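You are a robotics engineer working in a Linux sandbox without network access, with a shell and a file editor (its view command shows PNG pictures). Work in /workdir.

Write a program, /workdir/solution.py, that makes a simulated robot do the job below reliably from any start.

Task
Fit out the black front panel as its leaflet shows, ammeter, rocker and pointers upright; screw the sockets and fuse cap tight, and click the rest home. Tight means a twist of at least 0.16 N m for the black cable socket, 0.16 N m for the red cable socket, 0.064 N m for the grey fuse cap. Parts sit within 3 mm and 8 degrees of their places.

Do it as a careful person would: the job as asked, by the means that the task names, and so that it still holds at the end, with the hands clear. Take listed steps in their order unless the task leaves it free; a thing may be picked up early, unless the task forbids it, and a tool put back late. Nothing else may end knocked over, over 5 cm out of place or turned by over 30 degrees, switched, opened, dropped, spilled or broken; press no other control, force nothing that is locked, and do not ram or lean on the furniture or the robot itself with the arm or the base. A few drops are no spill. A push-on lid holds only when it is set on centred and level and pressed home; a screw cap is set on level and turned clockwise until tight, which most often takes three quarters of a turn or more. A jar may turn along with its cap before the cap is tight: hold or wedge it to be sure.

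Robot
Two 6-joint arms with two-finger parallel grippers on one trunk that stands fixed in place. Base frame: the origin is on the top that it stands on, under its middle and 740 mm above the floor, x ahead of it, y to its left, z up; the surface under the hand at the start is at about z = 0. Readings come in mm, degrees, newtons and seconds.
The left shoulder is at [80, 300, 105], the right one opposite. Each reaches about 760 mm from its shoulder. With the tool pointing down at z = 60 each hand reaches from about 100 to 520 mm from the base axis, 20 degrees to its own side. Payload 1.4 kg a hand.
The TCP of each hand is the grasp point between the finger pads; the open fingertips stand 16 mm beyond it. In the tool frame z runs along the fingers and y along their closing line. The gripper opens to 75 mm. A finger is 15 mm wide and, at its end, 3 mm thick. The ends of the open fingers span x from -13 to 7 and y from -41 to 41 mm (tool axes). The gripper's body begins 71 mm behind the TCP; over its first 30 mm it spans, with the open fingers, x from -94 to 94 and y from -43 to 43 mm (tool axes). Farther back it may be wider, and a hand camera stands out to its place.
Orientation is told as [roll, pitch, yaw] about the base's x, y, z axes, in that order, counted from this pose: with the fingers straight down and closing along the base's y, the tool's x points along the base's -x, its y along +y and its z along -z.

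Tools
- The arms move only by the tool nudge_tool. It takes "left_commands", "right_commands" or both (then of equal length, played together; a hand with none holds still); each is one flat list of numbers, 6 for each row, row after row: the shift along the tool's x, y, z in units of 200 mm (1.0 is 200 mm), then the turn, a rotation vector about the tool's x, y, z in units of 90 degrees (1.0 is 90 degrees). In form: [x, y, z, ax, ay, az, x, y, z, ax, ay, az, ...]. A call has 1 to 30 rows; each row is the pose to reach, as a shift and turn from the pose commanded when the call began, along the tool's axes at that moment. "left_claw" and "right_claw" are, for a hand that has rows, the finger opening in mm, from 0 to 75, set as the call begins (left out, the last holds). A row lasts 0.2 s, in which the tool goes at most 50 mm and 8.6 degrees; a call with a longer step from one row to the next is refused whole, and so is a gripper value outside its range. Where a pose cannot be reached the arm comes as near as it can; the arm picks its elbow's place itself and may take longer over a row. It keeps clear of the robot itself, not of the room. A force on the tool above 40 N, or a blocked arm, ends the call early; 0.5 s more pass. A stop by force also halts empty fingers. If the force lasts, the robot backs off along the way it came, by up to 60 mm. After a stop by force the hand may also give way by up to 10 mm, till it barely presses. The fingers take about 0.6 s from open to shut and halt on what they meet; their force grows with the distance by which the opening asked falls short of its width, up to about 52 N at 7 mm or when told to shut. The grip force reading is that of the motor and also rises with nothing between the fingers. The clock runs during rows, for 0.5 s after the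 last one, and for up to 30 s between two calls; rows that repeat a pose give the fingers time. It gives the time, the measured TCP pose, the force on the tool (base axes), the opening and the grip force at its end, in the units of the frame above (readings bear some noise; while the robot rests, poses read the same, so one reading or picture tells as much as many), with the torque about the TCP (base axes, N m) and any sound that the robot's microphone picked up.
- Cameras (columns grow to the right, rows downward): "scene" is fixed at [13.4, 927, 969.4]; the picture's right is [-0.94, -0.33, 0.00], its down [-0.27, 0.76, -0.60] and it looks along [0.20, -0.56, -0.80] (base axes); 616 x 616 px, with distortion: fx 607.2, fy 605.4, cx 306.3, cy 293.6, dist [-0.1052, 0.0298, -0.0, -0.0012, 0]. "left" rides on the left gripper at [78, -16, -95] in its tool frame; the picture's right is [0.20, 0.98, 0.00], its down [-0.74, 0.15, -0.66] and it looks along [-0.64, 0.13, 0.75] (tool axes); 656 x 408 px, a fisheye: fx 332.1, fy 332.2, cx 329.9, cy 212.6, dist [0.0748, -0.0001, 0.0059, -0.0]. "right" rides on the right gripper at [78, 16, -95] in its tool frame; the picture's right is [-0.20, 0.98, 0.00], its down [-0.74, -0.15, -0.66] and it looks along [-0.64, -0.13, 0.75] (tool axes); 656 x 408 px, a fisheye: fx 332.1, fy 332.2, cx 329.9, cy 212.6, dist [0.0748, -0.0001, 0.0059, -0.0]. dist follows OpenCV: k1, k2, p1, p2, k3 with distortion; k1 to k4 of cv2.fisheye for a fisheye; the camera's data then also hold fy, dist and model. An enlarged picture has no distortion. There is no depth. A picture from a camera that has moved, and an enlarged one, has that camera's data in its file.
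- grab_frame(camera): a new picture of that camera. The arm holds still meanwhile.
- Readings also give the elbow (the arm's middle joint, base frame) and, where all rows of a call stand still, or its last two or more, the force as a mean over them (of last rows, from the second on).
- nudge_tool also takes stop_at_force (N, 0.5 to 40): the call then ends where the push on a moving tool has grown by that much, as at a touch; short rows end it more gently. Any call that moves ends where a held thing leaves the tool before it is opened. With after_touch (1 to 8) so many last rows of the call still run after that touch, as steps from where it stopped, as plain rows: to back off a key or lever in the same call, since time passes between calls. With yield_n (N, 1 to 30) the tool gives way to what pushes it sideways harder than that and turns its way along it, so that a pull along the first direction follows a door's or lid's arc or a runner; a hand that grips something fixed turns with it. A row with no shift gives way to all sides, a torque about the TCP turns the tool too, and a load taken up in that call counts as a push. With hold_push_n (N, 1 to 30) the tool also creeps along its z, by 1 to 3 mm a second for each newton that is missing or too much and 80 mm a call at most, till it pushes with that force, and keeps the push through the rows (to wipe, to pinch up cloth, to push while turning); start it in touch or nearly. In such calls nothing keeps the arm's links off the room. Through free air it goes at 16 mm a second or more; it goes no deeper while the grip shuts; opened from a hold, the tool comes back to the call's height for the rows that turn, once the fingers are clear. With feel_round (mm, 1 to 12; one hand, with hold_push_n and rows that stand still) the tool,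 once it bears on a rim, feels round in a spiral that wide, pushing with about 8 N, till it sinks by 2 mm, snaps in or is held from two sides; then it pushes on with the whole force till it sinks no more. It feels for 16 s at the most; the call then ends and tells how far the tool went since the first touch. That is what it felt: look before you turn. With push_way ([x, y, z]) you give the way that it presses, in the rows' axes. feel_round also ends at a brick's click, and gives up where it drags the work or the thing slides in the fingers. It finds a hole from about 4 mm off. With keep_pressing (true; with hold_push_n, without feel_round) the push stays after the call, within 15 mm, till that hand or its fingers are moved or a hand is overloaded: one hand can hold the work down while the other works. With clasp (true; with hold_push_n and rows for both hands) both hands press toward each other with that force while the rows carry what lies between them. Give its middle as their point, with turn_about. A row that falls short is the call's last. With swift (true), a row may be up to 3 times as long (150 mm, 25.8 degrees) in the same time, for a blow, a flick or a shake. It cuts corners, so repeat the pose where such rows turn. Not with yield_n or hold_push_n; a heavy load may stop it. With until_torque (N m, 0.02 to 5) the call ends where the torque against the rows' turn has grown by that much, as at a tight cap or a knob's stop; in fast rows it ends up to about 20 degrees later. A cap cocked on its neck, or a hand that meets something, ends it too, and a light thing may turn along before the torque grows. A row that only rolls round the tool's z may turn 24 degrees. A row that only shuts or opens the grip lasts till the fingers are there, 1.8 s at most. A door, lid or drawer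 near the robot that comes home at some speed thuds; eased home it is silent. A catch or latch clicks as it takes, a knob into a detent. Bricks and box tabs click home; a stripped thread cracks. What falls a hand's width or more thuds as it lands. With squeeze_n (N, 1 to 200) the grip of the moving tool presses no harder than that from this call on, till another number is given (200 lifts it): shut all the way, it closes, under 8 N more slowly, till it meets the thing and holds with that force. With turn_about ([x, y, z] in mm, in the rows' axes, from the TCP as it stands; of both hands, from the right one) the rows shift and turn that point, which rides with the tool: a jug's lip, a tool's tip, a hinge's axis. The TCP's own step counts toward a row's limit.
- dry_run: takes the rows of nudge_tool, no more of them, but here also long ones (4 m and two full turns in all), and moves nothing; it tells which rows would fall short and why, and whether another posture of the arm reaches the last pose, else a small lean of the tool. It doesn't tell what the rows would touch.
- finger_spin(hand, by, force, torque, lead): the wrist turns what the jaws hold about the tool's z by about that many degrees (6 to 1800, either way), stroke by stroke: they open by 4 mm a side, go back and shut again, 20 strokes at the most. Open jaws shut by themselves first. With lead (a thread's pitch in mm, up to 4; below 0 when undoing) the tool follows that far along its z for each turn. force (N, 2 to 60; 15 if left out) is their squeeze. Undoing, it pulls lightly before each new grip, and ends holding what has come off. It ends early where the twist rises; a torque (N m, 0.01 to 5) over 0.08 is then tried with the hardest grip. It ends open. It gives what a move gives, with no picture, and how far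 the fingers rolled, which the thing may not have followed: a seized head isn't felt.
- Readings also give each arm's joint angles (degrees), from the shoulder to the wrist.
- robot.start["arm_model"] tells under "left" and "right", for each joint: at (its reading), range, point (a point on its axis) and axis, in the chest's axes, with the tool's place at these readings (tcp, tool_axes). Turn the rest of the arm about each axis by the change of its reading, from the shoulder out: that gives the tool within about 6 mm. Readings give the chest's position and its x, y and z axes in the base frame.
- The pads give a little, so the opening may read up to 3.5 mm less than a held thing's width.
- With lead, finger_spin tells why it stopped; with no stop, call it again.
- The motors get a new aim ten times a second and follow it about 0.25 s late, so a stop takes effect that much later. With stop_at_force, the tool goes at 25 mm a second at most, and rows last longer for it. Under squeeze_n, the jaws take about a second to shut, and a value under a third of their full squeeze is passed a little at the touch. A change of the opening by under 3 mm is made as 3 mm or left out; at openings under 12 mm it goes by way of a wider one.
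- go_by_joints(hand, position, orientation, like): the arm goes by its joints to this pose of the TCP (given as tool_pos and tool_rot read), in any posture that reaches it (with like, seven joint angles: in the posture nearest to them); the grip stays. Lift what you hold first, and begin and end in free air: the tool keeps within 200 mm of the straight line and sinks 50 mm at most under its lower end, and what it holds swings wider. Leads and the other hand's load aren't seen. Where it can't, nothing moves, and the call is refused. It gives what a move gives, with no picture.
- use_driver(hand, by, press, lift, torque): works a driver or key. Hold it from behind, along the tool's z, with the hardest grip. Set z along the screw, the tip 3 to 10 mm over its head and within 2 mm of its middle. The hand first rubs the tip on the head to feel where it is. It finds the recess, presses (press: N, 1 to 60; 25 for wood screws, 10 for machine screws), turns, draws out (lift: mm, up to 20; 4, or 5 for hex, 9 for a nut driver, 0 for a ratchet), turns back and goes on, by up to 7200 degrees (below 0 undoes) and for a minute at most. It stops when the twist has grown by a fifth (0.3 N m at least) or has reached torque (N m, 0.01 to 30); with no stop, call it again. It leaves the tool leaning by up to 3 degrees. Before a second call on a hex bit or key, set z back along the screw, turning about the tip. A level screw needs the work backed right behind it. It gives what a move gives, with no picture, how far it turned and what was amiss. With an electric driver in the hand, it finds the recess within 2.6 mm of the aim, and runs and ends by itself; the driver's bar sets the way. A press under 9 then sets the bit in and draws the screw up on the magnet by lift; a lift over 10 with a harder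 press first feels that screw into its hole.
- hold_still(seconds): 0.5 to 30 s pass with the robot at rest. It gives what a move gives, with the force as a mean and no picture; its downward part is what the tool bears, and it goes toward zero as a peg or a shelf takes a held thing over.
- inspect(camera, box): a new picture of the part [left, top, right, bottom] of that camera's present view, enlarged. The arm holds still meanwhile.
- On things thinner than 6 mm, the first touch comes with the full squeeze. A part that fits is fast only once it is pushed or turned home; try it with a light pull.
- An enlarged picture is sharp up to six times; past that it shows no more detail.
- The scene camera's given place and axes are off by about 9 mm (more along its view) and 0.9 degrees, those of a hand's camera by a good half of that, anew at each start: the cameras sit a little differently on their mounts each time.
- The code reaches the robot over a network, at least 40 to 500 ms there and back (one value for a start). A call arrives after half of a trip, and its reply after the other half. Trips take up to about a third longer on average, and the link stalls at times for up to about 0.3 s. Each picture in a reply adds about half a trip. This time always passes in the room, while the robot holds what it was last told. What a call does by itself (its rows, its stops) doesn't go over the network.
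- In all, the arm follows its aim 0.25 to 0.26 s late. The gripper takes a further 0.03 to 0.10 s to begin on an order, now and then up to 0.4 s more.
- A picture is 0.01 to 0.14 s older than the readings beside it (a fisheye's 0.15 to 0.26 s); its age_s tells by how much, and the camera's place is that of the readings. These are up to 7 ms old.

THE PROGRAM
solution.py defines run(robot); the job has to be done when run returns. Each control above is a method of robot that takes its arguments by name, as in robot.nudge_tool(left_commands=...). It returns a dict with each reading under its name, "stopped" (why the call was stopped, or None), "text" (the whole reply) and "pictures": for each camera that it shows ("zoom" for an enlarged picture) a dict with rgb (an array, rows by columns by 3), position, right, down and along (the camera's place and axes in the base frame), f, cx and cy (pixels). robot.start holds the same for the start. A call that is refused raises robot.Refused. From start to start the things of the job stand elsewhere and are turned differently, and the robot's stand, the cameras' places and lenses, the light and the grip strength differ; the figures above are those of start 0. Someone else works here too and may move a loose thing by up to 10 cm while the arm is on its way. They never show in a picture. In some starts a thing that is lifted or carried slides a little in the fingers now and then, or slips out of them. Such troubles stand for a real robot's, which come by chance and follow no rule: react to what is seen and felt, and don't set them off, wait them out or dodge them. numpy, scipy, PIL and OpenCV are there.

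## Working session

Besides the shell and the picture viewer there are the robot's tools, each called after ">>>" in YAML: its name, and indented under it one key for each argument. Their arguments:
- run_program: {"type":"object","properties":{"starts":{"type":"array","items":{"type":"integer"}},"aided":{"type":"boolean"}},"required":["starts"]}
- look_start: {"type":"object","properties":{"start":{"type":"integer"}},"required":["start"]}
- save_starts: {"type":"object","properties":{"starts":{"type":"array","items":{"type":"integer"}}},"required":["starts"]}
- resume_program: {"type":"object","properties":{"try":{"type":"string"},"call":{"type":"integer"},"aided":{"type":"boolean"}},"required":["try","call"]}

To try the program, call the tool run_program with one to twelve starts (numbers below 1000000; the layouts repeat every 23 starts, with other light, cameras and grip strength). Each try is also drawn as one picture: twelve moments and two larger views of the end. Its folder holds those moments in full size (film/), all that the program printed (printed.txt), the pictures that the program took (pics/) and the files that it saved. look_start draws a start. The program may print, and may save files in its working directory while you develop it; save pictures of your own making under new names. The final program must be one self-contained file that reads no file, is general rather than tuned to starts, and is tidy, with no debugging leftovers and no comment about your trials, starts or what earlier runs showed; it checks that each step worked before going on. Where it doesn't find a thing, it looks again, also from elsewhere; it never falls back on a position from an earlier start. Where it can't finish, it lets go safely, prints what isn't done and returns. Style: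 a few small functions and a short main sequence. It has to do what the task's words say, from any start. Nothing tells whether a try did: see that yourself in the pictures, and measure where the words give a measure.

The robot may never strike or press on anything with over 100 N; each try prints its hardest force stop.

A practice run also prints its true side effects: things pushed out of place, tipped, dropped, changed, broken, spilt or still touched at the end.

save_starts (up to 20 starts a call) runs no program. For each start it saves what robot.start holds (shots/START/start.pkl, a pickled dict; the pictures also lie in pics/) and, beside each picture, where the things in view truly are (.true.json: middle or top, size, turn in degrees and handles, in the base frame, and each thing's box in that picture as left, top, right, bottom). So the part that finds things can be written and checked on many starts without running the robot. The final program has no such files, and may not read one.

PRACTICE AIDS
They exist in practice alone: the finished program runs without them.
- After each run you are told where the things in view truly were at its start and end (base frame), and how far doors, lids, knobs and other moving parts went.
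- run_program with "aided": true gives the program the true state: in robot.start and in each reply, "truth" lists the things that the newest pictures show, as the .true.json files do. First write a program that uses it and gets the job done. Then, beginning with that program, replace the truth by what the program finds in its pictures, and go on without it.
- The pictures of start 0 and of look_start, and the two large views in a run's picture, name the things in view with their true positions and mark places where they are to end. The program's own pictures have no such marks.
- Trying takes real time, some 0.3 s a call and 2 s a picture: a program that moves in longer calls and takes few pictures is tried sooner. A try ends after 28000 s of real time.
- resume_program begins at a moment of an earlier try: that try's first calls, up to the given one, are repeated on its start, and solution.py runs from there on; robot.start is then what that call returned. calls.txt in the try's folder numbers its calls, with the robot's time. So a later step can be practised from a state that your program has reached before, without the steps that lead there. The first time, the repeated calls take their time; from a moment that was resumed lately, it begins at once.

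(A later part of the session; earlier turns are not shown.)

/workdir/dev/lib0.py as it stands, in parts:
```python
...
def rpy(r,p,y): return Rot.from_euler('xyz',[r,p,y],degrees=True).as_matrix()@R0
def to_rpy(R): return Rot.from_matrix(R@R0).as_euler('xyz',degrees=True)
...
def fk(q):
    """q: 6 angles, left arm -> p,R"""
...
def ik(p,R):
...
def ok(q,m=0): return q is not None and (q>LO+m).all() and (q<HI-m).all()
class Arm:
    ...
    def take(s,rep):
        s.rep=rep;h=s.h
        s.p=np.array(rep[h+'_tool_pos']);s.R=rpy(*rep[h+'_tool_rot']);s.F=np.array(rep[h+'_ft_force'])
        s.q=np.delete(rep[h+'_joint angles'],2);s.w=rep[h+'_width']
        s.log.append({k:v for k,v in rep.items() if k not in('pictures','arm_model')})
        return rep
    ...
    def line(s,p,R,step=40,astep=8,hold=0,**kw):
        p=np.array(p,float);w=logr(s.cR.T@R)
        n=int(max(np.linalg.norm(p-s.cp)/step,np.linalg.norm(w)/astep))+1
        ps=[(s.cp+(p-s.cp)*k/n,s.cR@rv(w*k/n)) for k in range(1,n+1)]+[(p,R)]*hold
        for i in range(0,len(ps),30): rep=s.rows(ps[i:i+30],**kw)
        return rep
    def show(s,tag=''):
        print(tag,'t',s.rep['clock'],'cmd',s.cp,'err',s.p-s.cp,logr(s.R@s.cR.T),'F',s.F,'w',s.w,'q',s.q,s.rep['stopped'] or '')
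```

```bash
cd /workdir; head -30 runs/005_start0/printed.txt; ls runs/005_start0/pics; cat runs/005_start0/pics/002_zoom.json; cat > dev/mont.py <<'E'
import sys,cv2,numpy as np
# mont.py out cols scale files...
out,cols,sc=sys.argv[1],int(sys.argv[2]),float(sys.argv[3]);fs=sys.argv[4:]
ims=[cv2.imread(f) for f in fs]
H=max(i.shape[0] for i in ims);W=max(i.shape[1] for i in ims)
o=[]
for f,i in zip(fs,ims):
    c=np.zeros((H,W,3),np.uint8);c[:i.shape[0],:i.shape[1]]=i
    c=cv2.resize(c,None,fx=sc,fy=sc,interpolation=cv2.INTER_AREA if sc<1 else cv2.INTER_CUBIC)
    cv2.putText(c,f.split('/')[-1][:-4][:28],(4,14),0,.5,(255,0,255),1,cv2.LINE_AA);o.append(c)
while len(o)%cols:o.append(o[0]*0)
cv2.imwrite(out,np.vstack([np.hstack(o[k:k+cols]) for k in range(0,len(o),cols)]))
E
cd runs/005_start0/pics; python3 ../../../dev/mont.py /workdir/tmp/a.png 2 1 00[5-9]_left.png 01*_left.png;  python3 ../../../dev/mont.py /workdir/tmp/b.png 2 1 01*_zoom.png
```

```text
clock: 1.4
left_tool_pos: [380.3, 299.1, 196.1]
left_tool_rot: [-0.3, -11.6, 0.0]
left_ft_force: [-4.1, 0.2, -3.8]
left_torque: [-0.03, -0.08, -0.03]
left_width: 75.1
left_grip_force: 0.1
left_joint angles: [0.0, 12.0, 0.0, 74.0, 82.4, 89.7, 0.0]
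left_elbow: [135.0, 300.0, 362.9]
right_tool_pos: [397.7, -296.7, 121.7]
right_tool_rot: [0.2, 1.2, 0.0]
right_ft_force: [-0.9, 0.5, -0.7]
right_torque: [0.02, -0.02, -0.04]
right_width: 75.1
right_grip_force: 0.1
right_joint angles: [0.4, 25.9, 0.0, 73.7, 81.6, 89.8, 0.4]
right_elbow: [194.9, -299.0, 343.0]
left joints allow a turn about the tool's z of: [120.0, -120.0]
chest position: [-0.1, -0.1, 105.1]
chest axes: [[1.0, 0.0, 0.0], [0.0, 1.0, 0.0], [0.0, 0.0, 1.0]]
dict_keys(['stopped', 'text', 'clock', 'left_tool_pos', 'left_tool_rot', 'left_ft_force', 'left_torque', 'left_width', 'left_grip_force', 'left_joint angles', 'left_elbow', 'right_tool_pos', 'right_tool_rot', 'right_ft_force', 'right_torque', 'right_width', 'right_grip_force', 'right_joint angles', 'right_elbow', "left joints allow a turn about the tool's z of", 'chest position', 'chest axes', 'pictures']) dict_keys([])
 t 1.4 cmd [380. 300. 200.] err [ 0.3 -0.9 -3.9] [-0.3  0.4 -0.1] F [-4.1  0.2 -3.8] w 75.1 q [ 0.  12.  74.  82.4 89.7  0. ] 
taken dict_keys(['stopped', 'text', 'taken', 'pictures'])
3.11 times; it has an f, cx and cy of its own {'position': array([284.6, 283.3, 274.6]), 'right': array([-0.2,  1. , -0. ]), 'down': array([0.6, 0.2, 0.8]), 'along': array([ 0.8,  0.1, -0.6]), 'f': 1031.2, 'cx': 334.3, 'cy': 370.9, 'age_s': 0.221, 'rgb': (656, 656, 3)}
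0.64 times; it has an f, cx and cy of its own {'position': array([284.6, 283.3, 274.6]), 'right': array([-0.2,  1. , -0. ]), 'down': array([0.6, 0.2, 0.8]), 'along': array([ 0.8,  0.1, -0.6]), 'f': 211.7, 'cx': 331.3, 'cy': 339.0, 'age_s': 0.196, 'rgb': (656, 656, 3)}
2.74 times; it has an f, cx and cy of its own {'position': array([284.6, 283.3, 274.6]), 'right': array([-0.2,  1. , -0. ]), 'down': array([0.6, 0.2, 0.8]), 'along': array([ 0.8,  0.1, -0.6]), 'f': 908.6, 'cx': 1422.3, 'cy': 1037.0, 'age_s': 0.208, 'rgb': (656, 656, 3)}
[-30.8   1.3  97.6  81.1  90.   -0.8]
 t 4.5 cmd [260. 420. 150.] err [ 4.  -0.9 -1.2] [-0.2 -0.1 -0.1] F [1.7 0.4 0.3] w 75.1 q [-30.4   1.9  97.3  80.8  89.8  -0.5] 
[-26.2   9.8  97.4  72.9  90.  -26.2]
 t 6.5 cmd [300. 440. 110.] err [-0.7  0.5 -0.1] [-0.2  0.1  0.5] F [-4.2 -1.8 -1.4] w 75.1 q [-26.5   9.9  97.3  73.   89.9 -26. ] 
000_left.json
000_left.png
000_right.json
000_right.png
000_scene.json
000_scene.png
002_left.json
002_left.png
003_zoom.json
003_zoom.png
004_zoom.json
004_zoom.png
005_zoom.json
005_zoom.png
007_left.json
007_left.png
010_left.json
010_left.png
012_left.json
012_left.png
015_left.json
015_left.png
017_left.json
017_left.png
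019_scene.json
019_scene.png
020_zoom.json
020_zoom.png
022_left.json
022_left.png
023_zoom.json
023_zoom.pngcat: runs/005_start0/pics/002_zoom.json: No such file or directory
[ WARN:0@0.007] global loadsave.cpp:275 findDecoder imread_('01*_zoom.png'): can't open/read file: check file path/integrity
Traceback (most recent call last):
  File "/workdir/runs/005_start0/pics/../../../dev/mont.py", line 5, in <module>
    H=max(i.shape[0] for i in ims);W=max(i.shape[1] for i in ims)
  File "/workdir/runs/005_start0/pics/../../../dev/mont.py", line 5, in <genexpr>
    H=max(i.shape[0] for i in ims);W=max(i.shape[1] for i in ims)
          ^^^^^^^
AttributeError: 'NoneType' object has no attribute 'shape'
```

View /workdir/tmp/a.png

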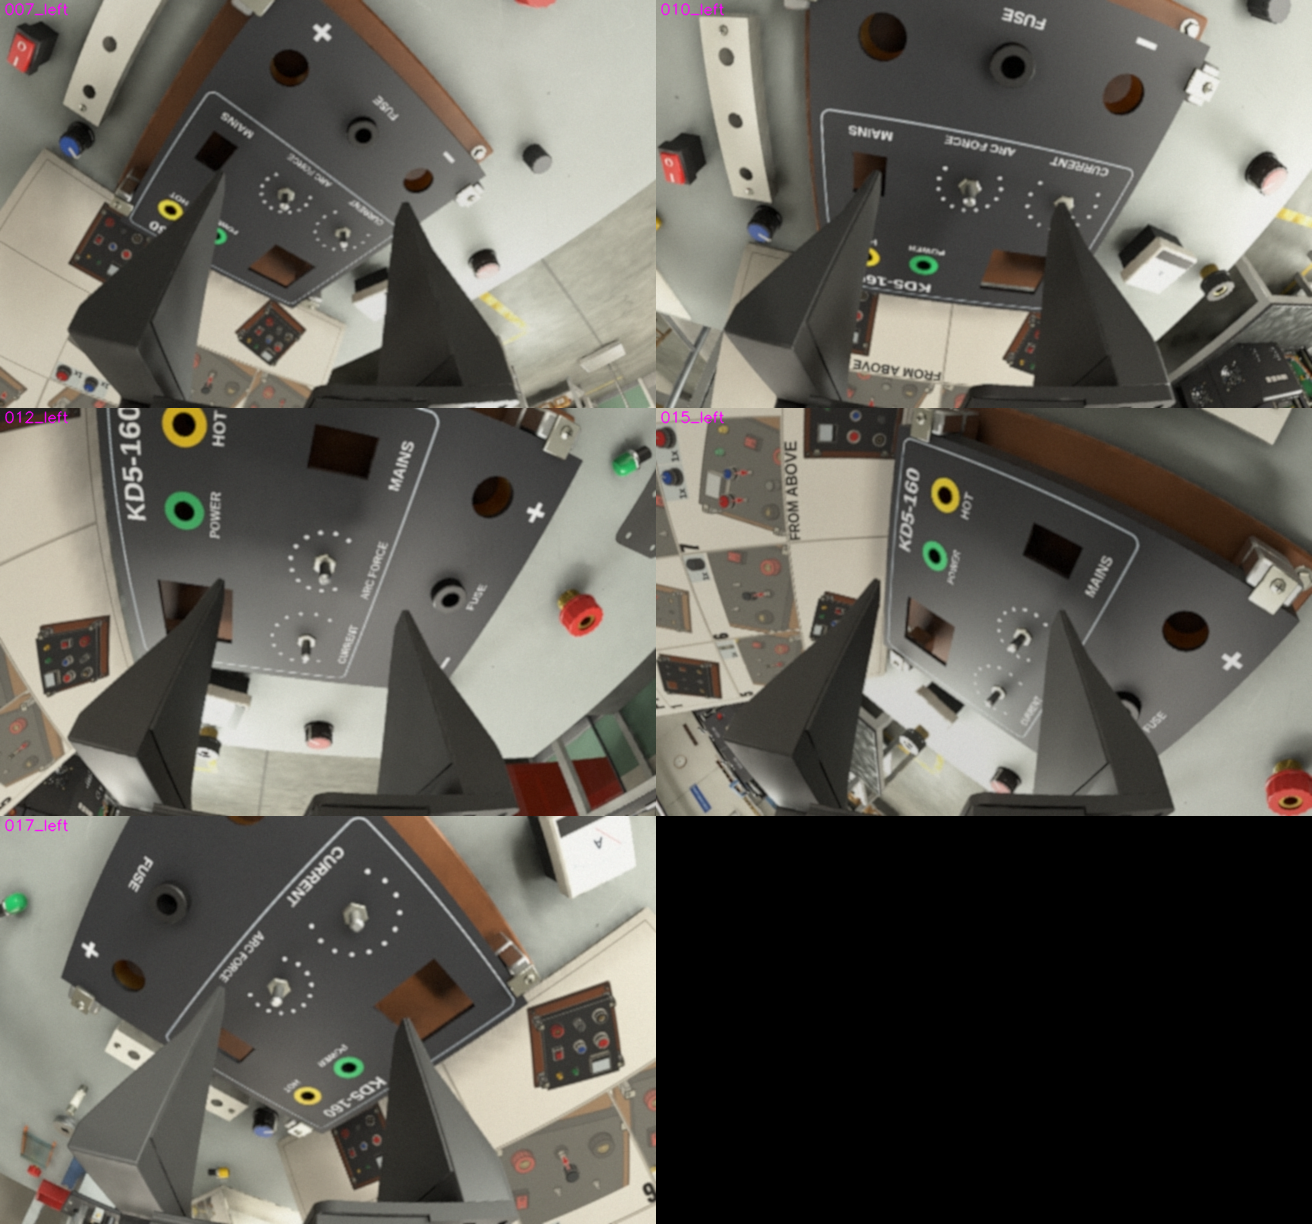

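View /workdir/tmp/b.png

```text
The path /workdir/tmp/b.png does not exist. Please provide a valid path.
```

```bash
cd /workdir/runs/005_start0/pics; python3 ../../../dev/mont.py /workdir/tmp/b.png 2 1 020_zoom.png 023_zoom.png 003_zoom.png 022_left.png; cat 003_zoom.json
```

```text
{"position": [284.6, 283.3, 274.6], "right": [-0.1982, 0.9791, -0.0462], "down": [0.5895, 0.1567, 0.7924], "along": [0.7831, 0.1298, -0.6082], "f": 1031.2, "cx": 334.3, "cy": 370.9, "age_s": 0.221}
```

View /workdir/tmp/b.png

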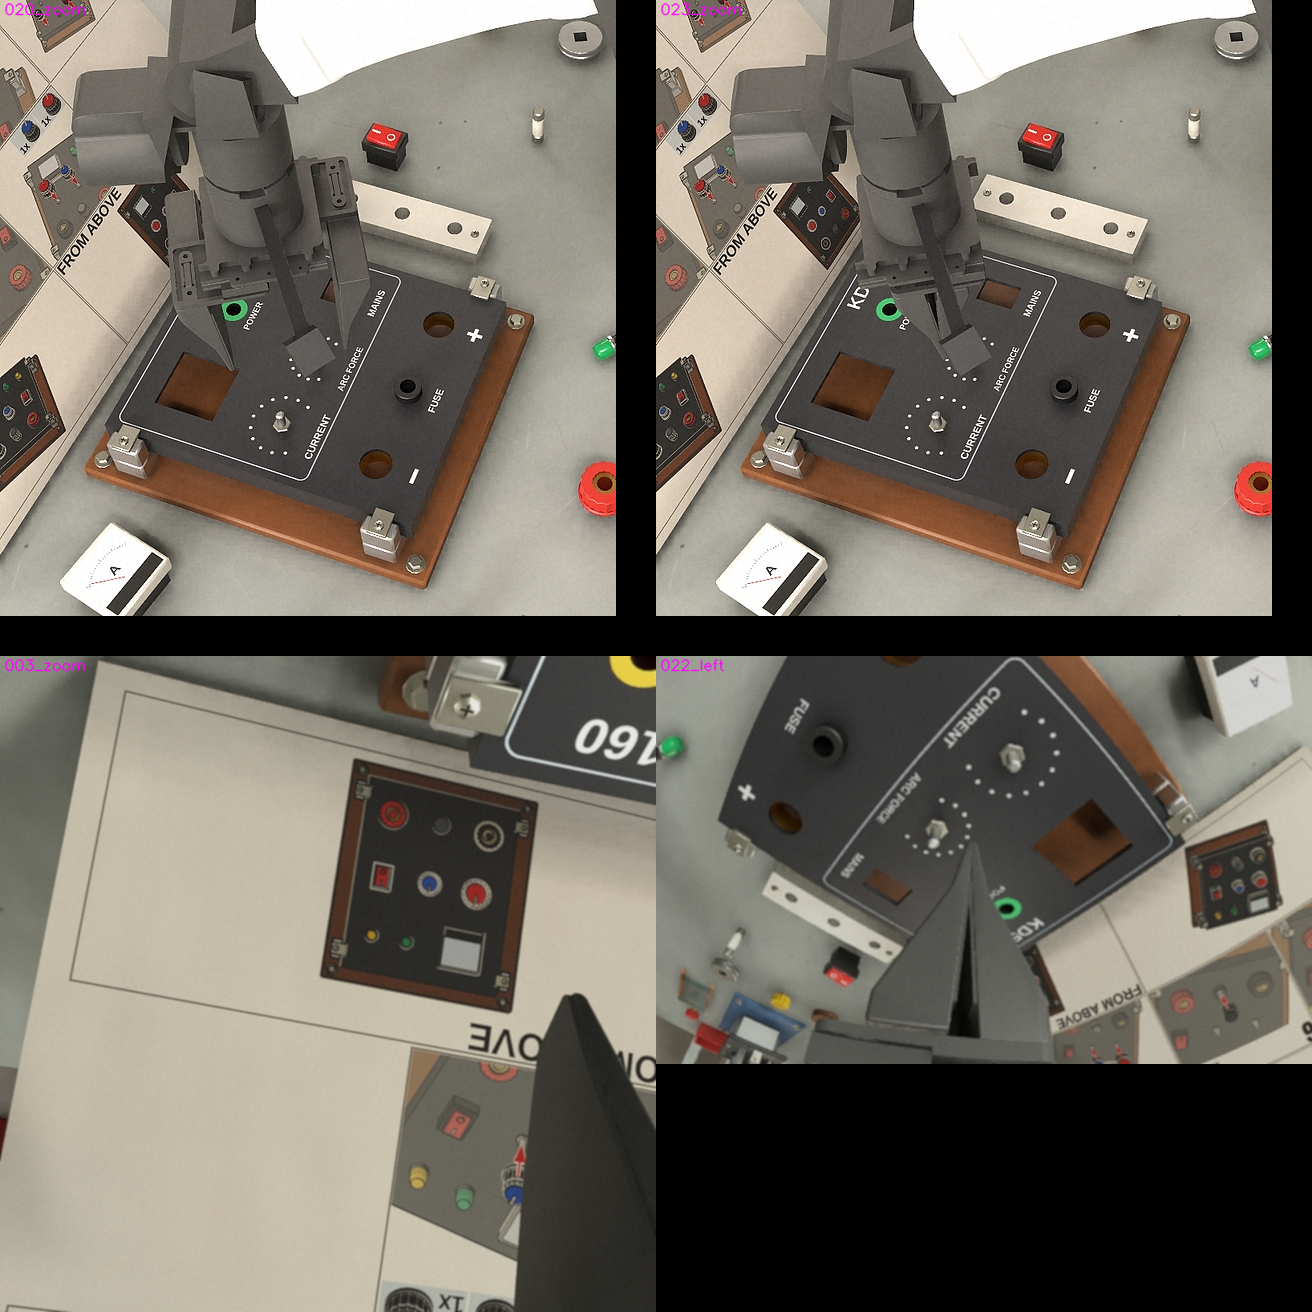

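```bash
cd /workdir; cat >> dev/lib0.py <<'E'
def cam_R(c): return np.array([c['right'],c['down'],c['along']],float)
def project(c,P):
    v=(np.asarray(P,float)-c['position'])@cam_R(c).T
    x=v[...,:2]/np.maximum(v[...,2:],1e-6); r=np.linalg.norm(x,axis=-1,keepdims=True)+1e-12
    k=c.get('dist')
    if c.get('model')=='fisheye':
        t=np.arctan2(np.linalg.norm(v[...,:2],axis=-1,keepdims=True),v[...,2:]);x=x/r*t*(1+k[0]*t**2+k[1]*t**4+k[2]*t**6+k[3]*t**8)
    elif c.get('model')=='radial':
        a,b=x[...,:1],x[...,1:];s=1+k[0]*r**2+k[1]*r**4+k[4]*r**6
        x=np.concatenate([a*s+2*k[2]*a*b+k[3]*(r*r+2*a*a),b*s+k[2]*(r*r+2*b*b)+2*k[3]*a*b],-1)
    return x*[c['f'],c.get('fy',c['f'])]+[c['cx'],c['cy']]
CAMT=np.array([78,-16,-95.]);CAMR=np.array([[.2,.98,0],[-.74,.15,-.66],[-.64,.13,.75]])
def zoom_at(robot,cam,c,P,half):
    u=project(c,P);return robot.inspect(camera=cam,box=[int(u[0]-half),int(u[1]-half),int(u[0]+half),int(u[1]+half)])
E
cat > dev/e2.py <<'E'
def run(robot):
    a=Arm(robot)
    T={t['name']:t for t in robot.start['truth']}
    a.line([380,300,150],rpy(0,0,0))
    def view(P,tilt,dist,half,yaw=None):
        P=np.array(P,float);az=np.degrees(np.arctan2(P[1]-300,P[0]-60))
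        for y in ([az] if yaw is None else [az+yaw]):
            R=rpy(0,-tilt,y)
            d=R@np.array([-.52,.11,.85]);p=P-d*dist-R@CAMT
            print(P,p,ik(p,R))
            up=np.array([a.cp[0],a.cp[1],max(a.cp[2],130)]);a.line(up,a.cR)
            a.line([p[0],p[1],max(p[2],130)],R);a.line(p,R,hold=2);a.show()
            c=robot.grab_frame(camera='left')['pictures']['left']
            zoom_at(robot,'left',c,P,half)
    for n in ['yellow lamp lens','panel fuse','mains rocker','blue pointer knob','grey fuse cap','red pointer knob','black cable socket','ammeter']:
        view(T[n]['centre'],30,200,75)
    view([330,485,45],10,200,70)
    view([245,440,45],10,200,70)
    view([340,290,15],10,200,120)
E
cat dev/lib0.py dev/e2.py > solution.py
```

```text
(no output)
```

>>> run_program:
  starts: [0]
  aided: true

```text
start 0: the program ran to its end; ended at 55 s after 56 calls; force stops 0; side effects: none; picture: runs/006_start0/film.png
truly, at the start (base frame, mm): panel fuse middle [250.0, 160.0, 19.0], turned 104.0 degrees; ammeter middle [388.0, 633.0, 18.0], turned -103.0 degrees; mains rocker middle [363.0, 223.0, 17.0], turned -92.0 degrees; green lamp lens middle [132.0, 339.0, 8.0], turned 52.0 degrees; yellow lamp lens middle [454.0, 132.0, 8.0], turned 40.0 degrees; black cable socket middle [409.0, 738.0, 17.0], turned -79.0 degrees; red cable socket middle [100.0, 463.0, 17.0], turned 90.0 degrees; grey fuse cap middle [166.0, 605.0, 10.0], turned -132.0 degrees; red pointer knob middle [278.0, 700.0, 11.0], turned -130.0 degrees; blue pointer knob middle [426.0, 283.0, 11.0], turned -34.0 degrees; red scrap tray middle [300.0, -340.0, 15.0], turned -90.0 degrees; red guard knob middle [220.0, -235.0, 9.0], turned 180.0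 degrees; panel leaflet middle [568.0, 458.0, 133.0], turned -93.0 degrees; drive leaflet middle [579.0, -125.0, 133.0], turned -90.0 degrees; worn drive roller middle [410.0, 45.0, 6.0], turned -90.0 degrees; yellow roller knob middle [340.0, 45.0, 9.0], turned 180.0 degrees
truly, at the end (base frame, mm): panel fuse middle [250.0, 160.0, 19.0], turned 104.0 degrees; ammeter middle [388.0, 633.0, 18.0], turned -103.0 degrees; mains rocker middle [363.0, 223.0, 17.0], turned -92.0 degrees; green lamp lens middle [132.0, 339.0, 8.0], turned 52.0 degrees; yellow lamp lens middle [454.0, 132.0, 8.0], turned 40.0 degrees; black cable socket middle [409.0, 738.0, 17.0], turned -79.0 degrees; red cable socket middle [100.0, 463.0, 17.0], turned 90.0 degrees; grey fuse cap middle [166.0, 605.0, 10.0], turned -132.0 degrees; red pointer knob middle [278.0, 700.0, 11.0], turned -130.0 degrees; blue pointer knob middle [426.0, 283.0, 11.0], turned -34.0 degrees; red scrap tray middle [300.0, -340.0, 15.0], turned -90.0 degrees; red guard knob middle [220.0, -235.0, 9.0], turned 180.0 degrees; drive leaflet middle [579.0, -125.0, 133.0], turned -90.0 degrees; yellow roller knob middle [340.0, 45.0, 9.0], turned 180.0 degrees; new drive roller middle [250.0, 45.0, 6.0], turned -65.0 degrees; clear roller guard middle [215.0, -115.0, 6.0], turned -90.0 degrees
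[454. 132.   8.] [396.4 150.   60. ] [ 24.2   5.7 116.   28.3  90.5   0.9]
 t 5.1 cmd [396.4 150.   60. ] err [ 0.2 -1.6  2. ] [-0.2 -0.2  0. ] F [0.3 0.9 1.3] w 75.1 q [ 24.4   5.6 115.6  28.5  90.5   1.2] 
[250. 160.  19.] [198.1 190.8  71. ] [ 39.  -42.4 145.9  46.5  91.3   2.3]
 t 9.8 cmd [198.1 190.8  71. ] err [-0.2  0.9 41.4] [ 0.1  0.1 -0.1] F [ 1.3 -0.7  1.4] w 75.1 q [ 38.8 -41.6 136.2  55.5  91.2   1.9] 
[363. 223.  17.] [303.4 232.   69. ] [ 15.9 -21.4 137.   34.4  90.8   1.4]
 t 14.5 cmd [303.4 232.   69. ] err [-0.2  1.  40.5] [-0.1  0.  -0.1] F [ 0.7 -0.2  0.5] w 75.1 q [ 15.5 -22.7 128.4  44.3  90.5   1. ] 
[426. 283.  11.] [365.8 279.8  63. ] [  4.   -8.  128.7  29.3  90.7   1.1]
 t 19.0 cmd [365.8 279.8  63. ] err [-0.1  1.2 39.6] [-0.  -0.2 -0.2] F [0.3 0.  1.2] w 75.1 q [  3.7 -10.3 121.4  38.6  90.4   0.7] 
[166. 605.  10.] [152.  546.3  62. ] [-69.3 -18.4 136.7  31.7  90.8   1.4]
 t 25.1 cmd [152.  546.3  62. ] err [-0.4 -0.5 41.1] [-0.2  0.1 -0.3] F [0.2 0.8 1.9] w 75.1 q [-69.3 -20.  128.2  42.   90.6   1. ] 
[278. 700.  11.] [254.5 644.4  63. ] [-60.4  11.2 108.8  29.9  90.5   0.8]
 t 29.9 cmd [254.5 644.4  63. ] err [ 0.4  2.2 42.8] [ 0.4 -0.1  0.1] F [-1.1  0.4  1.6] w 75.1 q [-60.5   9.5 101.   39.   90.6   0.8] 
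[409. 738.  17.] [376.3 687.3  69. ] [-50.7  33.8  75.6  40.5  90.4   0.7]
 t 35.0 cmd [376.3 687.3  69. ] err [-1.7  2.3 36.5] [-0.3  0.2  0.3] F [2.1 2.5 1.4] w 75.1 q [-51.   34.2  66.7  49.5  90.4   0.7] 
[388. 633.  18.] [350.2 586.   70. ] [-44.5  13.3 104.6  32.1  90.5   0.8]
 t 39.7 cmd [350.2 586.   70. ] err [-0.5  1.1 41.4] [-0.3  0.1  0. ] F [1.5 0.8 0.9] w 75.1 q [-44.7  12.2  96.3  41.8  90.3   0.7] 
[330. 485.  45.] [301.5 458.2 114.3] [-33.3   4.  102.   64.   90.2   1.1]
 t 44.4 cmd [301.5 458.2 114.3] err [-0.   1.2 40.7] [-0.1  0.4 -0. ] F [1.  1.2 1.3] w 75.1 q [-33.4   4.8  91.9  73.7  90.3   1. ] 
[245. 440.  45.] [217.8 411.9 114.3] [-35.5 -17.  120.5  66.5  90.3   1.6]
 t 48.7 cmd [217.8 411.9 114.3] err [ 0.9  0.1 40. ] [ 0.1  0.1 -0.3] F [1.4 0.6 0.6] w 75.1 q [-35.3 -16.1 110.7  75.4  90.3   1.5] 
[340. 290.  15.] [301.2 285.4  84.3] [  3.4  -5.6 118.3  57.3  90.2   1.3]
 t 54.0 cmd [301.2 285.4  84.3] err [ 0.9  1.6 40.6] [0.  0.1 0. ] F [1.5 0.5 0.4] w 75.1 q [  3.   -6.1 109.5  66.6  90.1   1. ]
```

```bash
cd /workdir/runs/006_start0/pics; python3 ../../../dev/mont.py /workdir/tmp/b.png 4 0.75 *_zoom.png
```

```text
(no output)
```

View /workdir/tmp/b.png

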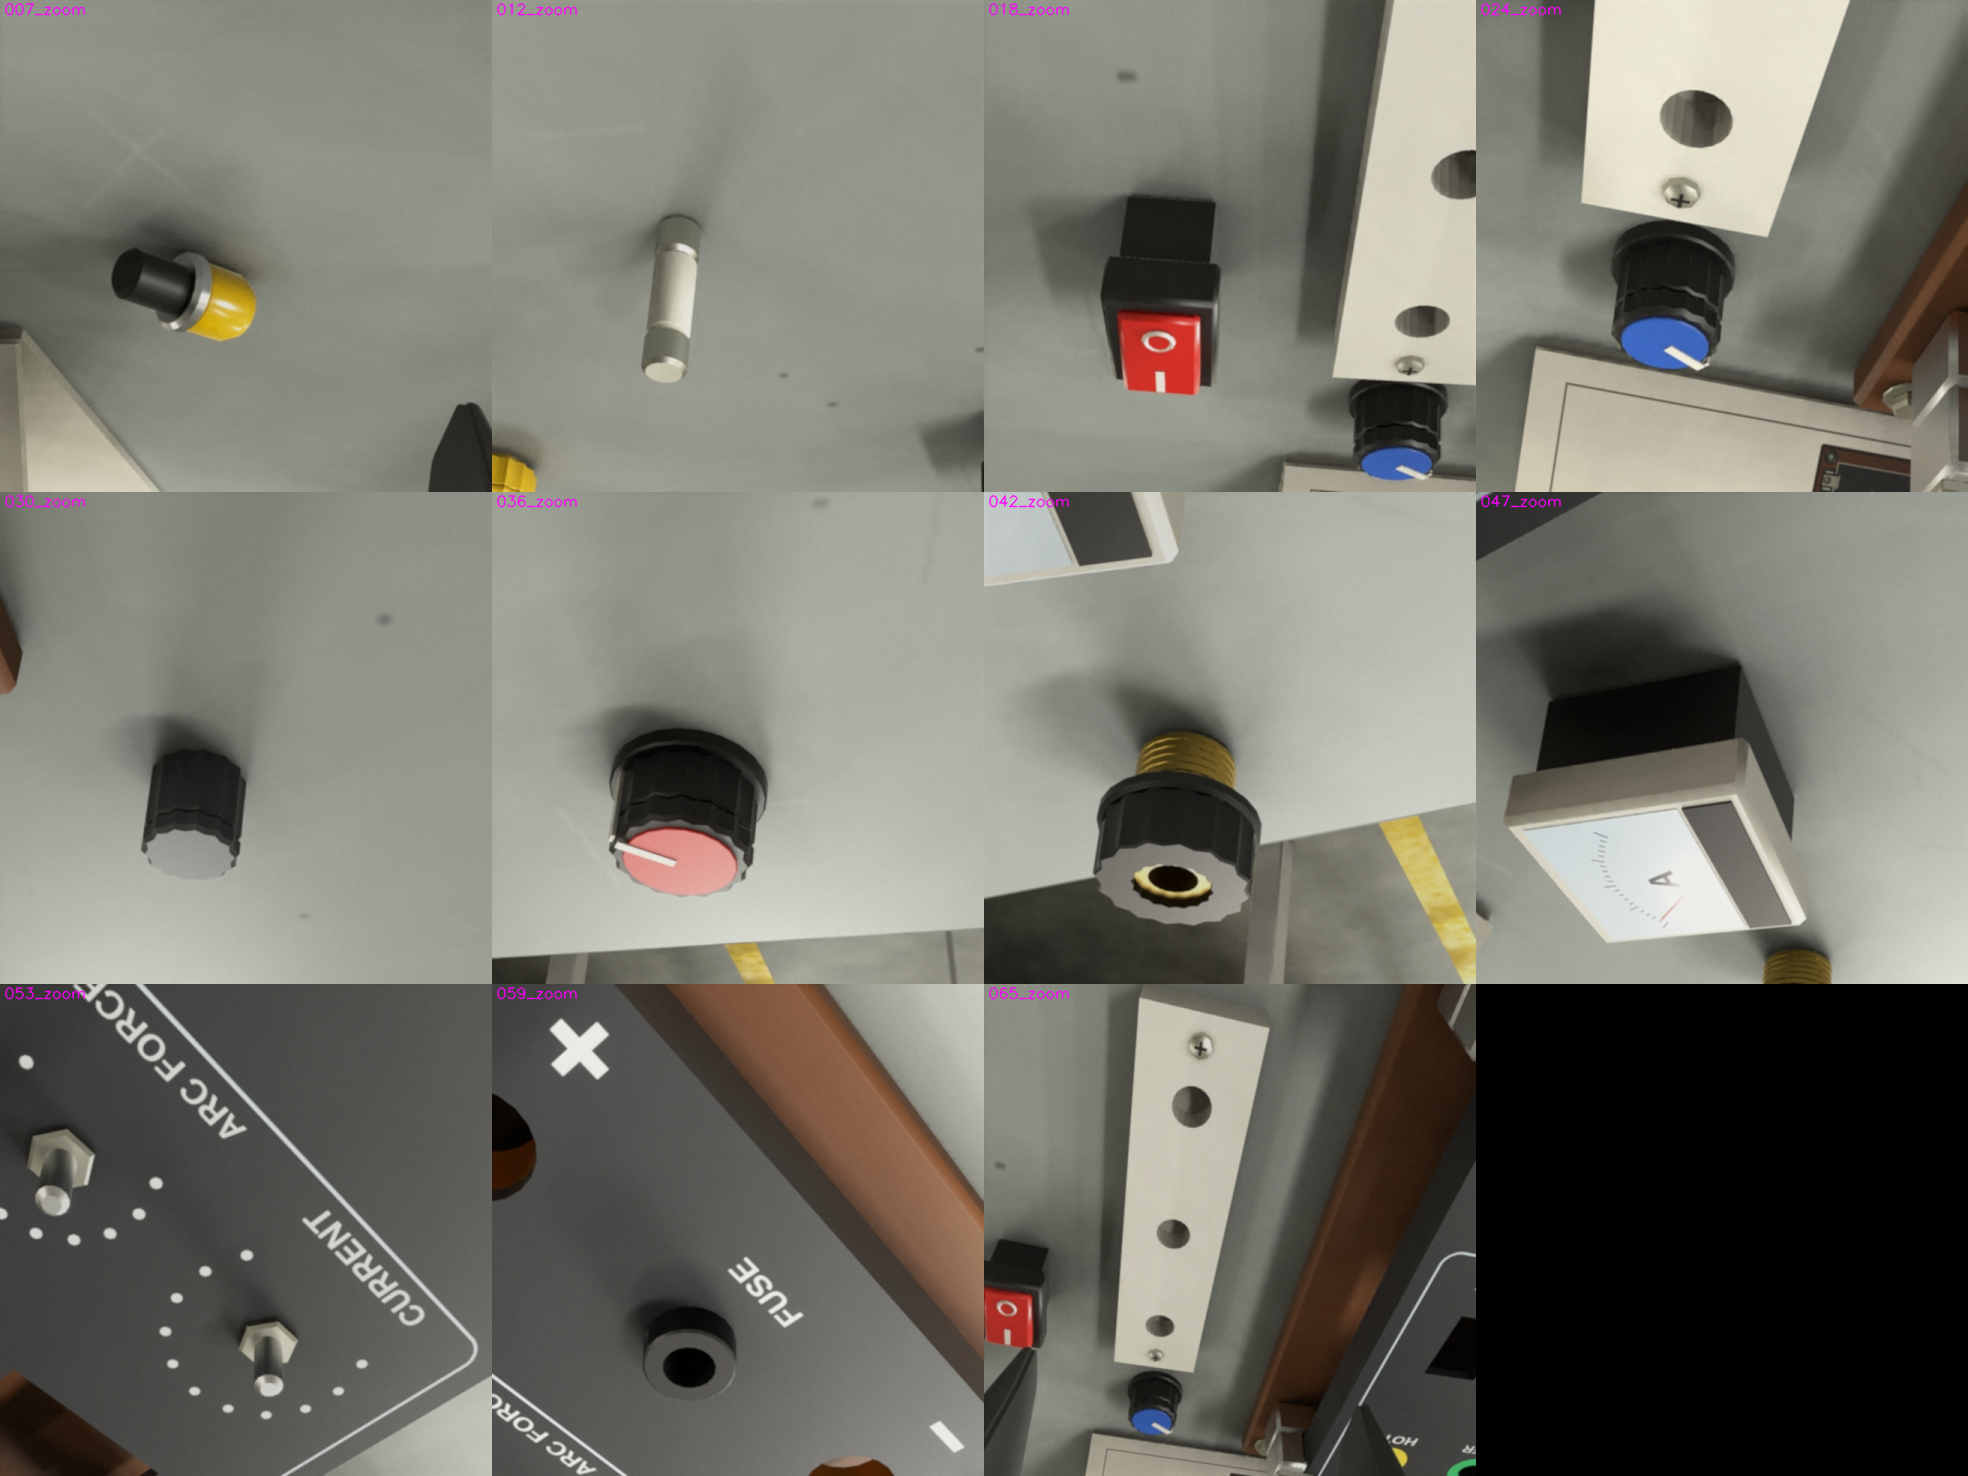

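```bash
cd /workdir; cat > dev/e3.py <<'E'
def run(robot):
    a=Arm(robot)
    c=robot.start['pictures']['scene']
    T={t['name']:t for t in robot.start['truth']}
    P=np.array([180,600,170.]);d=P-c['position'];d/=np.linalg.norm(d)
    z=np.array([0,0,-1.]);z=z-d*(z@d);z/=np.linalg.norm(z)
    a.line([300,400,200],rpy(0,-10,20))
    for name,y in [('side',d),('side2',-d),('front',np.cross(z,d)),('back',-np.cross(z,d))]:
        R=np.c_[np.cross(y,z),y,z];q=ik(P,R);print(name,q,ok(q))
        if not ok(q,2): continue
        r=a.take(robot.go_by_joints(hand='left',position=P.tolist(),orientation=to_rpy(R).tolist()));a.cp,a.cR=P,R;a.show()
        print([k for k in r if not k.startswith(('left_','right_','chest'))])
        zoom_at(robot,'scene',c,P-R[:,2]*100-R[:,0]*10,140)
        zoom_at(robot,'scene',c,P-R[:,2]*20,55)
    for x in (320,440):
        for y in (290,410): zoom_at(robot,'scene',c,[x,y,45],70)
    zoom_at(robot,'scene',c,[380,350,45],140)
E
cat dev/lib0.py dev/e3.py > solution.py
```

```text
(no output)
```

>>> run_program:
  starts: [5]
  aided: true

```text
start 5: the program ran to its end; ended at 4 s after 9 calls; force stops 0; side effects: none; picture: runs/007_start5/film.png
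truly, at the start (base frame, mm): ammeter middle [411.0, 520.0, 18.0], turned -119.0 degrees; mains rocker middle [412.0, 22.0, 12.0], turned 61.0 degrees; green lamp lens middle [384.0, 215.0, 8.0], turned -121.0 degrees; yellow lamp lens middle [256.0, 199.0, 8.0], turned 88.0 degrees; black cable socket middle [150.0, 494.0, 17.0], turned 100.0 degrees; red cable socket middle [215.0, 257.0, 17.0], turned -114.0 degrees; grey fuse cap middle [269.0, 556.0, 10.0], turned 68.0 degrees; red pointer knob middle [218.0, 344.0, 11.0], turned -173.0 degrees; blue pointer knob middle [416.0, 114.0, 11.0], turned 34.0 degrees; red guard knob middle [270.0, -335.0, 9.0], turned 180.0 degrees; red scrap tray middle [350.0, -440.0, 15.0], turned -90.0 degrees; clear roller guard middle [265.0, -215.0, 6.0], turned -90.0 degrees; panel leaflet middle [620.0, 352.0, 133.0], turned -90.0 degrees; drive leaflet middle [629.0, -225.0, 133.0], turned -90.0 degrees; yellow roller knob middle [390.0, -55.0, 9.0], turned 180.0 degrees; worn drive roller middle [460.0, -55.0, 6.0], turned -90.0 degrees
truly, at the end (base frame, mm): ammeter middle [411.0, 520.0, 18.0], turned -119.0 degrees; mains rocker middle [412.0, 22.0, 12.0], turned 61.0 degrees; green lamp lens middle [384.0, 215.0, 8.0], turned -121.0 degrees; yellow lamp lens middle [256.0, 199.0, 8.0], turned 88.0 degrees; black cable socket middle [150.0, 494.0, 17.0], turned 100.0 degrees; red cable socket middle [215.0, 257.0, 17.0], turned -114.0 degrees; grey fuse cap middle [269.0, 556.0, 10.0], turned 68.0 degrees; red pointer knob middle [218.0, 344.0, 11.0], turned -173.0 degrees; blue pointer knob middle [416.0, 114.0, 11.0], turned 34.0 degrees; red guard knob middle [270.0, -335.0, 9.0], turned 180.0 degrees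; red scrap tray middle [350.0, -440.0, 15.0], turned -90.0 degrees; clear roller guard middle [265.0, -215.0, 6.0], turned -90.0 degrees; drive leaflet middle [629.0, -225.0, 133.0], turned -90.0 degrees; yellow roller knob middle [390.0, -55.0, 9.0], turned 180.0 degrees; worn drive roller middle [460.0, -55.0, 6.0], turned -90.0 degrees; new drive roller middle [300.0, -55.0, 6.0], turned -65.0 degrees
side [ -43.9    6.4  101.4   87.6  137.6 -159.5] False
side2 [-47.1  24.8  77.7  89.5 138.4  15.8] False
front [-50.7  12.8  85.8  89.2 139.  100.4] False
back [-40.8  19.   93.9  85.7 136.7 -65.3] True
 t 2.9 cmd [180. 600. 170.] err [-2.3 -3.8  4.3] [-0.4  0.   0.4] F [-1.8 -2.6  0.5] w 75.1 q [-40.7  18.3  93.7  87.1 136.4 -64.8] 
['stopped', 'text', 'clock', 'truth', 'pictures']
```

```bash
cd /workdir; cat > dev/e3.py <<'E'
def run(robot):
    a=Arm(robot)
    c=robot.start['pictures']['scene']
    P=np.array([180,600,170.]);d=P-c['position'];d/=np.linalg.norm(d)
    z=np.array([0.15,.4,-1.]);z=z-d*(z@d);z/=np.linalg.norm(z)
    a.line([300,400,200],rpy(0,-10,20))
    for name,y in [('side',d),('side2',-d),('front',np.cross(z,d))]:
        R=np.c_[np.cross(y,z),y,z];q=ik(P,R);print(name,q,ok(q))
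        if not ok(q,2): continue
        r=a.take(robot.go_by_joints(hand='left',position=P.tolist(),orientation=to_rpy(R).tolist()));a.cp,a.cR=P,R;a.show()
        zoom_at(robot,'scene',c,P-R[:,2]*100-R[:,0]*10,140)
        zoom_at(robot,'scene',c,P-R[:,2]*20,55)
E
cat dev/lib0.py dev/e3.py > solution.py
```

```text
(no output)
```

>>> run_program:
  starts: [5]
  aided: true

```text
start 5: the program ran to its end; ended at 5 s after 7 calls; force stops 0; side effects: none; picture: runs/008_start5/film.png
truly, at the start (base frame, mm): ammeter middle [411.0, 520.0, 18.0], turned -119.0 degrees; mains rocker middle [412.0, 22.0, 12.0], turned 61.0 degrees; green lamp lens middle [384.0, 215.0, 8.0], turned -121.0 degrees; yellow lamp lens middle [256.0, 199.0, 8.0], turned 88.0 degrees; black cable socket middle [150.0, 494.0, 17.0], turned 100.0 degrees; red cable socket middle [215.0, 257.0, 17.0], turned -114.0 degrees; grey fuse cap middle [269.0, 556.0, 10.0], turned 68.0 degrees; red pointer knob middle [218.0, 344.0, 11.0], turned -173.0 degrees; blue pointer knob middle [416.0, 114.0, 11.0], turned 34.0 degrees; red guard knob middle [270.0, -335.0, 9.0], turned 180.0 degrees; red scrap tray middle [350.0, -440.0, 15.0], turned -90.0 degrees; clear roller guard middle [265.0, -215.0, 6.0], turned -90.0 degrees; panel leaflet middle [620.0, 352.0, 133.0], turned -90.0 degrees; drive leaflet middle [629.0, -225.0, 133.0], turned -90.0 degrees; yellow roller knob middle [390.0, -55.0, 9.0], turned 180.0 degrees; worn drive roller middle [460.0, -55.0, 6.0], turned -90.0 degrees
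truly, at the end (base frame, mm): panel fuse middle [220.0, 99.0, 19.0], turned -127.0 degrees; ammeter middle [411.0, 520.0, 18.0], turned -119.0 degrees; mains rocker middle [412.0, 22.0, 12.0], turned 61.0 degrees; green lamp lens middle [384.0, 215.0, 8.0], turned -121.0 degrees; yellow lamp lens middle [256.0, 199.0, 8.0], turned 88.0 degrees; black cable socket middle [150.0, 494.0, 17.0], turned 100.0 degrees; red cable socket middle [215.0, 257.0, 17.0], turned -114.0 degrees; grey fuse cap middle [269.0, 556.0, 10.0], turned 68.0 degrees; red pointer knob middle [218.0, 344.0, 11.0], turned -173.0 degrees; blue pointer knob middle [416.0, 114.0, 11.0], turned 34.0 degrees; red guard knob middle [270.0, -335.0, 9.0], turned 180.0 degrees; red scrap tray middle [350.0, -440.0, 15.0], turned -90.0 degrees; clear roller guard middle [265.0, -215.0, 6.0], turned -90.0 degrees; drive leaflet middle [629.0, -225.0, 133.0], turned -90.0 degrees; yellow roller knob middle [390.0, -55.0, 9.0], turned 180.0 degrees; worn drive roller middle [460.0, -55.0, 6.0], turned -90.0 degrees
side [-48.1 -25.5 136.9  33.9 136.9 159.7] False
side2 [-43.8  -6.3 116.   39.5 139.2 -14.9] True
 t 2.8 cmd [180. 600. 170.] err [ 2.7 -1.2  0. ] [-0.3 -0.2 -0.1] F [ 0.4 -0.4  1.4] w 75.1 q [-43.5  -6.  115.4  40.3 138.9 -14.3] 
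front [-52.5 -18.4 122.3  37.8 134.3  64.7] True
 t 4.5 cmd [180. 600. 170.] err [0.4 0.1 0.3] [ 0.1  0.4 -0.2] F [2.9 1.9 1.5] w 75.1 q [-52.3 -18.3 122.3  37.7 134.5  64.4]
```

```bash
cd /workdir/runs/008_start5/pics; python3 ../../../dev/mont.py /workdir/tmp/b.png 2 1 *_zoom.png; ls; cat *_zoom.json
```

```text
000_left.json
000_left.png
000_right.json
000_right.png
000_scene.json
000_scene.png
003_zoom.json
003_zoom.png
004_zoom.json
004_zoom.png
006_zoom.json
006_zoom.png
007_zoom.json
007_zoom.png
{"position": [-173.9, 825.6, 660.7], "right": [-0.7886, -0.6149, 0.0], "down": [-0.3818, 0.4897, -0.7839], "along": [0.482, -0.6182, -0.6209], "f": 1150.3, "cx": 539.9, "cy": 229.0, "age_s": 0.041}{"position": [-173.9, 825.6, 660.7], "right": [-0.7886, -0.6149, 0.0], "down": [-0.3818, 0.4897, -0.7839], "along": [0.482, -0.6182, -0.6209], "f": 2935.1, "cx": 954.7, "cy": -264.5, "age_s": 0.042}{"position": [-173.9, 825.6, 660.7], "right": [-0.7886, -0.6149, 0.0], "down": [-0.3818, 0.4897, -0.7839], "along": [0.482, -0.6182, -0.6209], "f": 1152.1, "cx": 520.2, "cy": 226.8, "age_s": 0.02}{"position": [-173.9, 825.6, 660.7], "right": [-0.7886, -0.6149, 0.0], "down": [-0.3818, 0.4897, -0.7839], "along": [0.482, -0.6182, -0.6209], "f": 2935.1, "cx": 954.7, "cy": -264.5, "age_s": 0.031}
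```

View /workdir/tmp/b.png

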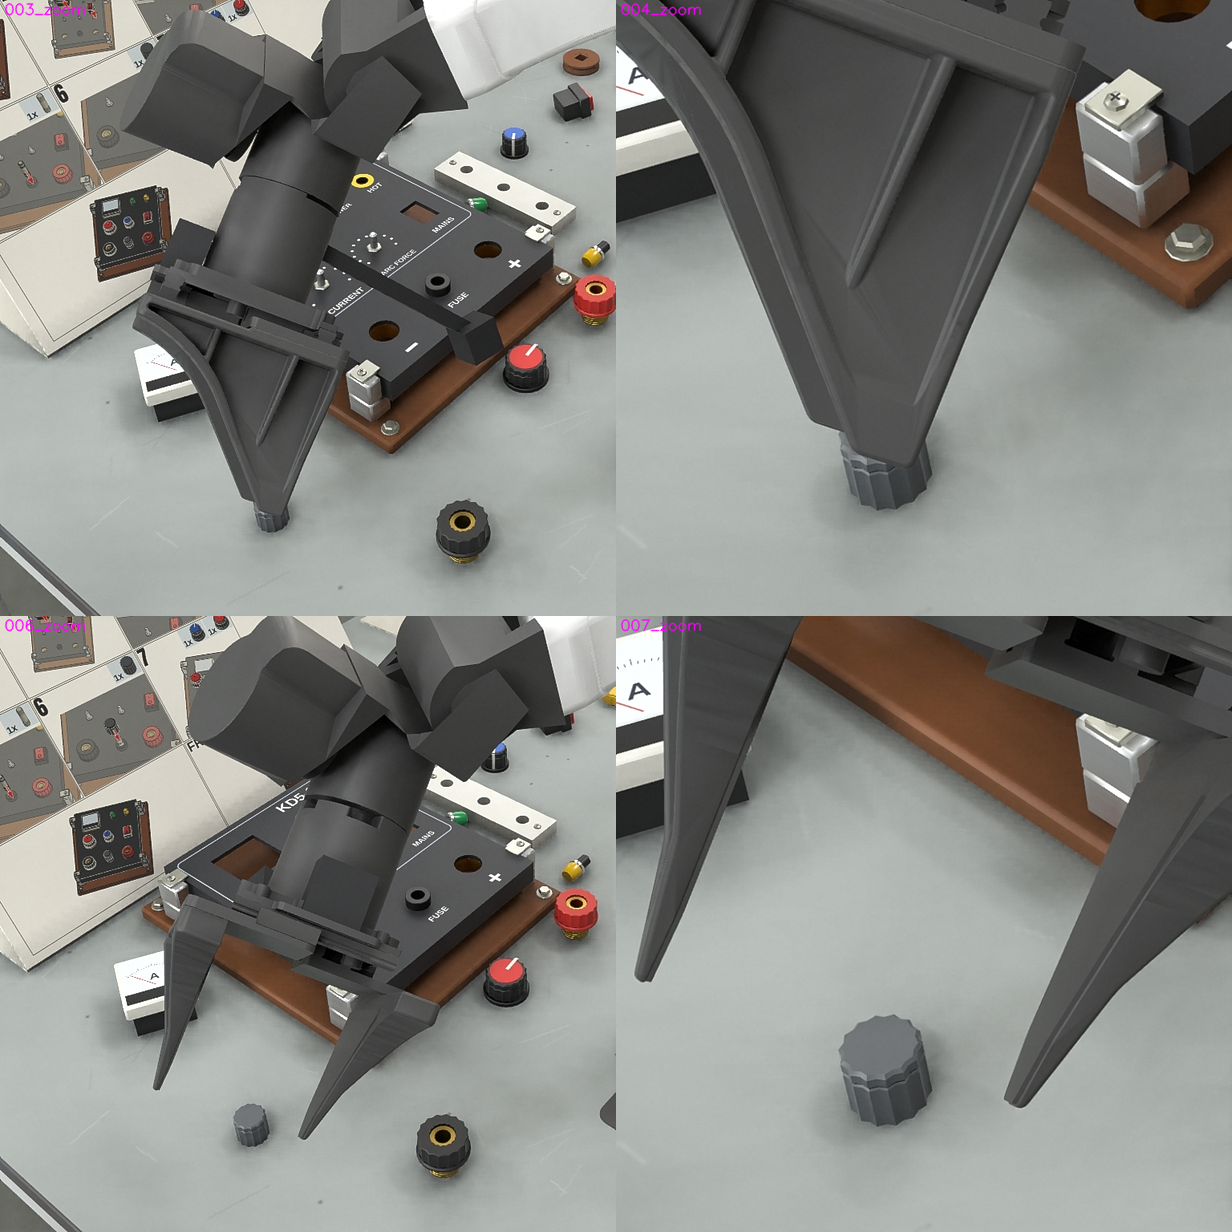

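```bash
cd /workdir; cat > dev/util.py <<'E'
import json,glob,sys
exec(open('/workdir/dev/lib0.py').read())
def load(f):
    c=json.load(open(f[:-4]+'.json'))
    c={k:(np.array(v) if isinstance(v,list) else v) for k,v in c.items()}
    c['rgb']=cv2.imread(f)[...,::-1].copy();return c
def rect(c,O,ex,ey,xr,yr,s):
    X,Y=np.meshgrid(np.arange(xr[0],xr[1],1/s),np.arange(yr[0],yr[1],1/s))
    u=project(c,O+X[...,None]*ex+Y[...,None]*ey).astype(np.float32)
    return cv2.remap(c['rgb'],u[...,0],u[...,1],cv2.INTER_CUBIC)
def grid(im,xr,yr,s,step=10,col=(0,255,255)):
    o=im.copy()
    for x in range(int(np.ceil(xr[0]/step))*step,int(xr[1]),step):
        cv2.line(o,(int((x-xr[0])*s),0),(int((x-xr[0])*s),o.shape[0]),col,1)
    for y in range(int(np.ceil(yr[0]/step))*step,int(yr[1]),step):
        cv2.line(o,(0,int((y-yr[0])*s)),(o.shape[1],int((y-yr[0])*s)),col,1)
    o=cv2.addWeighted(o,.35,im,.65,0)
    for x in range(int(np.ceil(xr[0]/step))*step,int(xr[1]),step): cv2.putText(o,str(x),(int((x-xr[0])*s)-8,10),0,.35,(255,0,255),1,cv2.LINE_AA)
    for y in range(int(np.ceil(yr[0]/step))*step,int(yr[1]),step): cv2.putText(o,str(y),(0,int((y-yr[0])*s)+3),0,.35,(255,0,255),1,cv2.LINE_AA)
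    return o
def save(f,im): cv2.imwrite(f,np.ascontiguousarray(im[...,::-1]))
E
cat > dev/t1.py <<'E'
exec(open('/workdir/dev/util.py').read())
o=[]
for f,q,side in [('003',[-43.5,-6,115.4,40.3,138.9,-14.3],1),('006',[-52.3,-18.3,122.3,37.7,134.5,64.4],0)]:
    c=load(f'runs/008_start5/pics/{f}_zoom.png');p,R=fk(q)
    xr,yr=(-130,110),(-220,30)
    if side: im=rect(c,p+R[:,1]*38,R[:,0],R[:,2],xr,yr,3)
    else: im=rect(c,p,R[:,1],R[:,2],xr,yr,3)
    o.append(grid(im,xr,yr,3))
save('tmp/a.png',np.hstack(o))
E
python3 dev/t1.py
cat > dev/e3.py <<'E'
def run(robot):
    c=robot.start['pictures']['scene']
    P=np.array([380,410,45.])
    zoom_at(robot,'scene',c,P,130)
    for x in (-55,55):
        for y in (-55,55): zoom_at(robot,'scene',c,P+[x,y,0],65)
    zoom_at(robot,'scene',c,P+[0,-170,-30],65)
    for t in robot.start['truth']:
        if t['centre'][1]>20 and 'leaf' not in t['name']: print(t); zoom_at(robot,'scene',c,t['centre'],51)
E
cat dev/lib0.py dev/e3.py > solution.py
```

```text
(no output)
```

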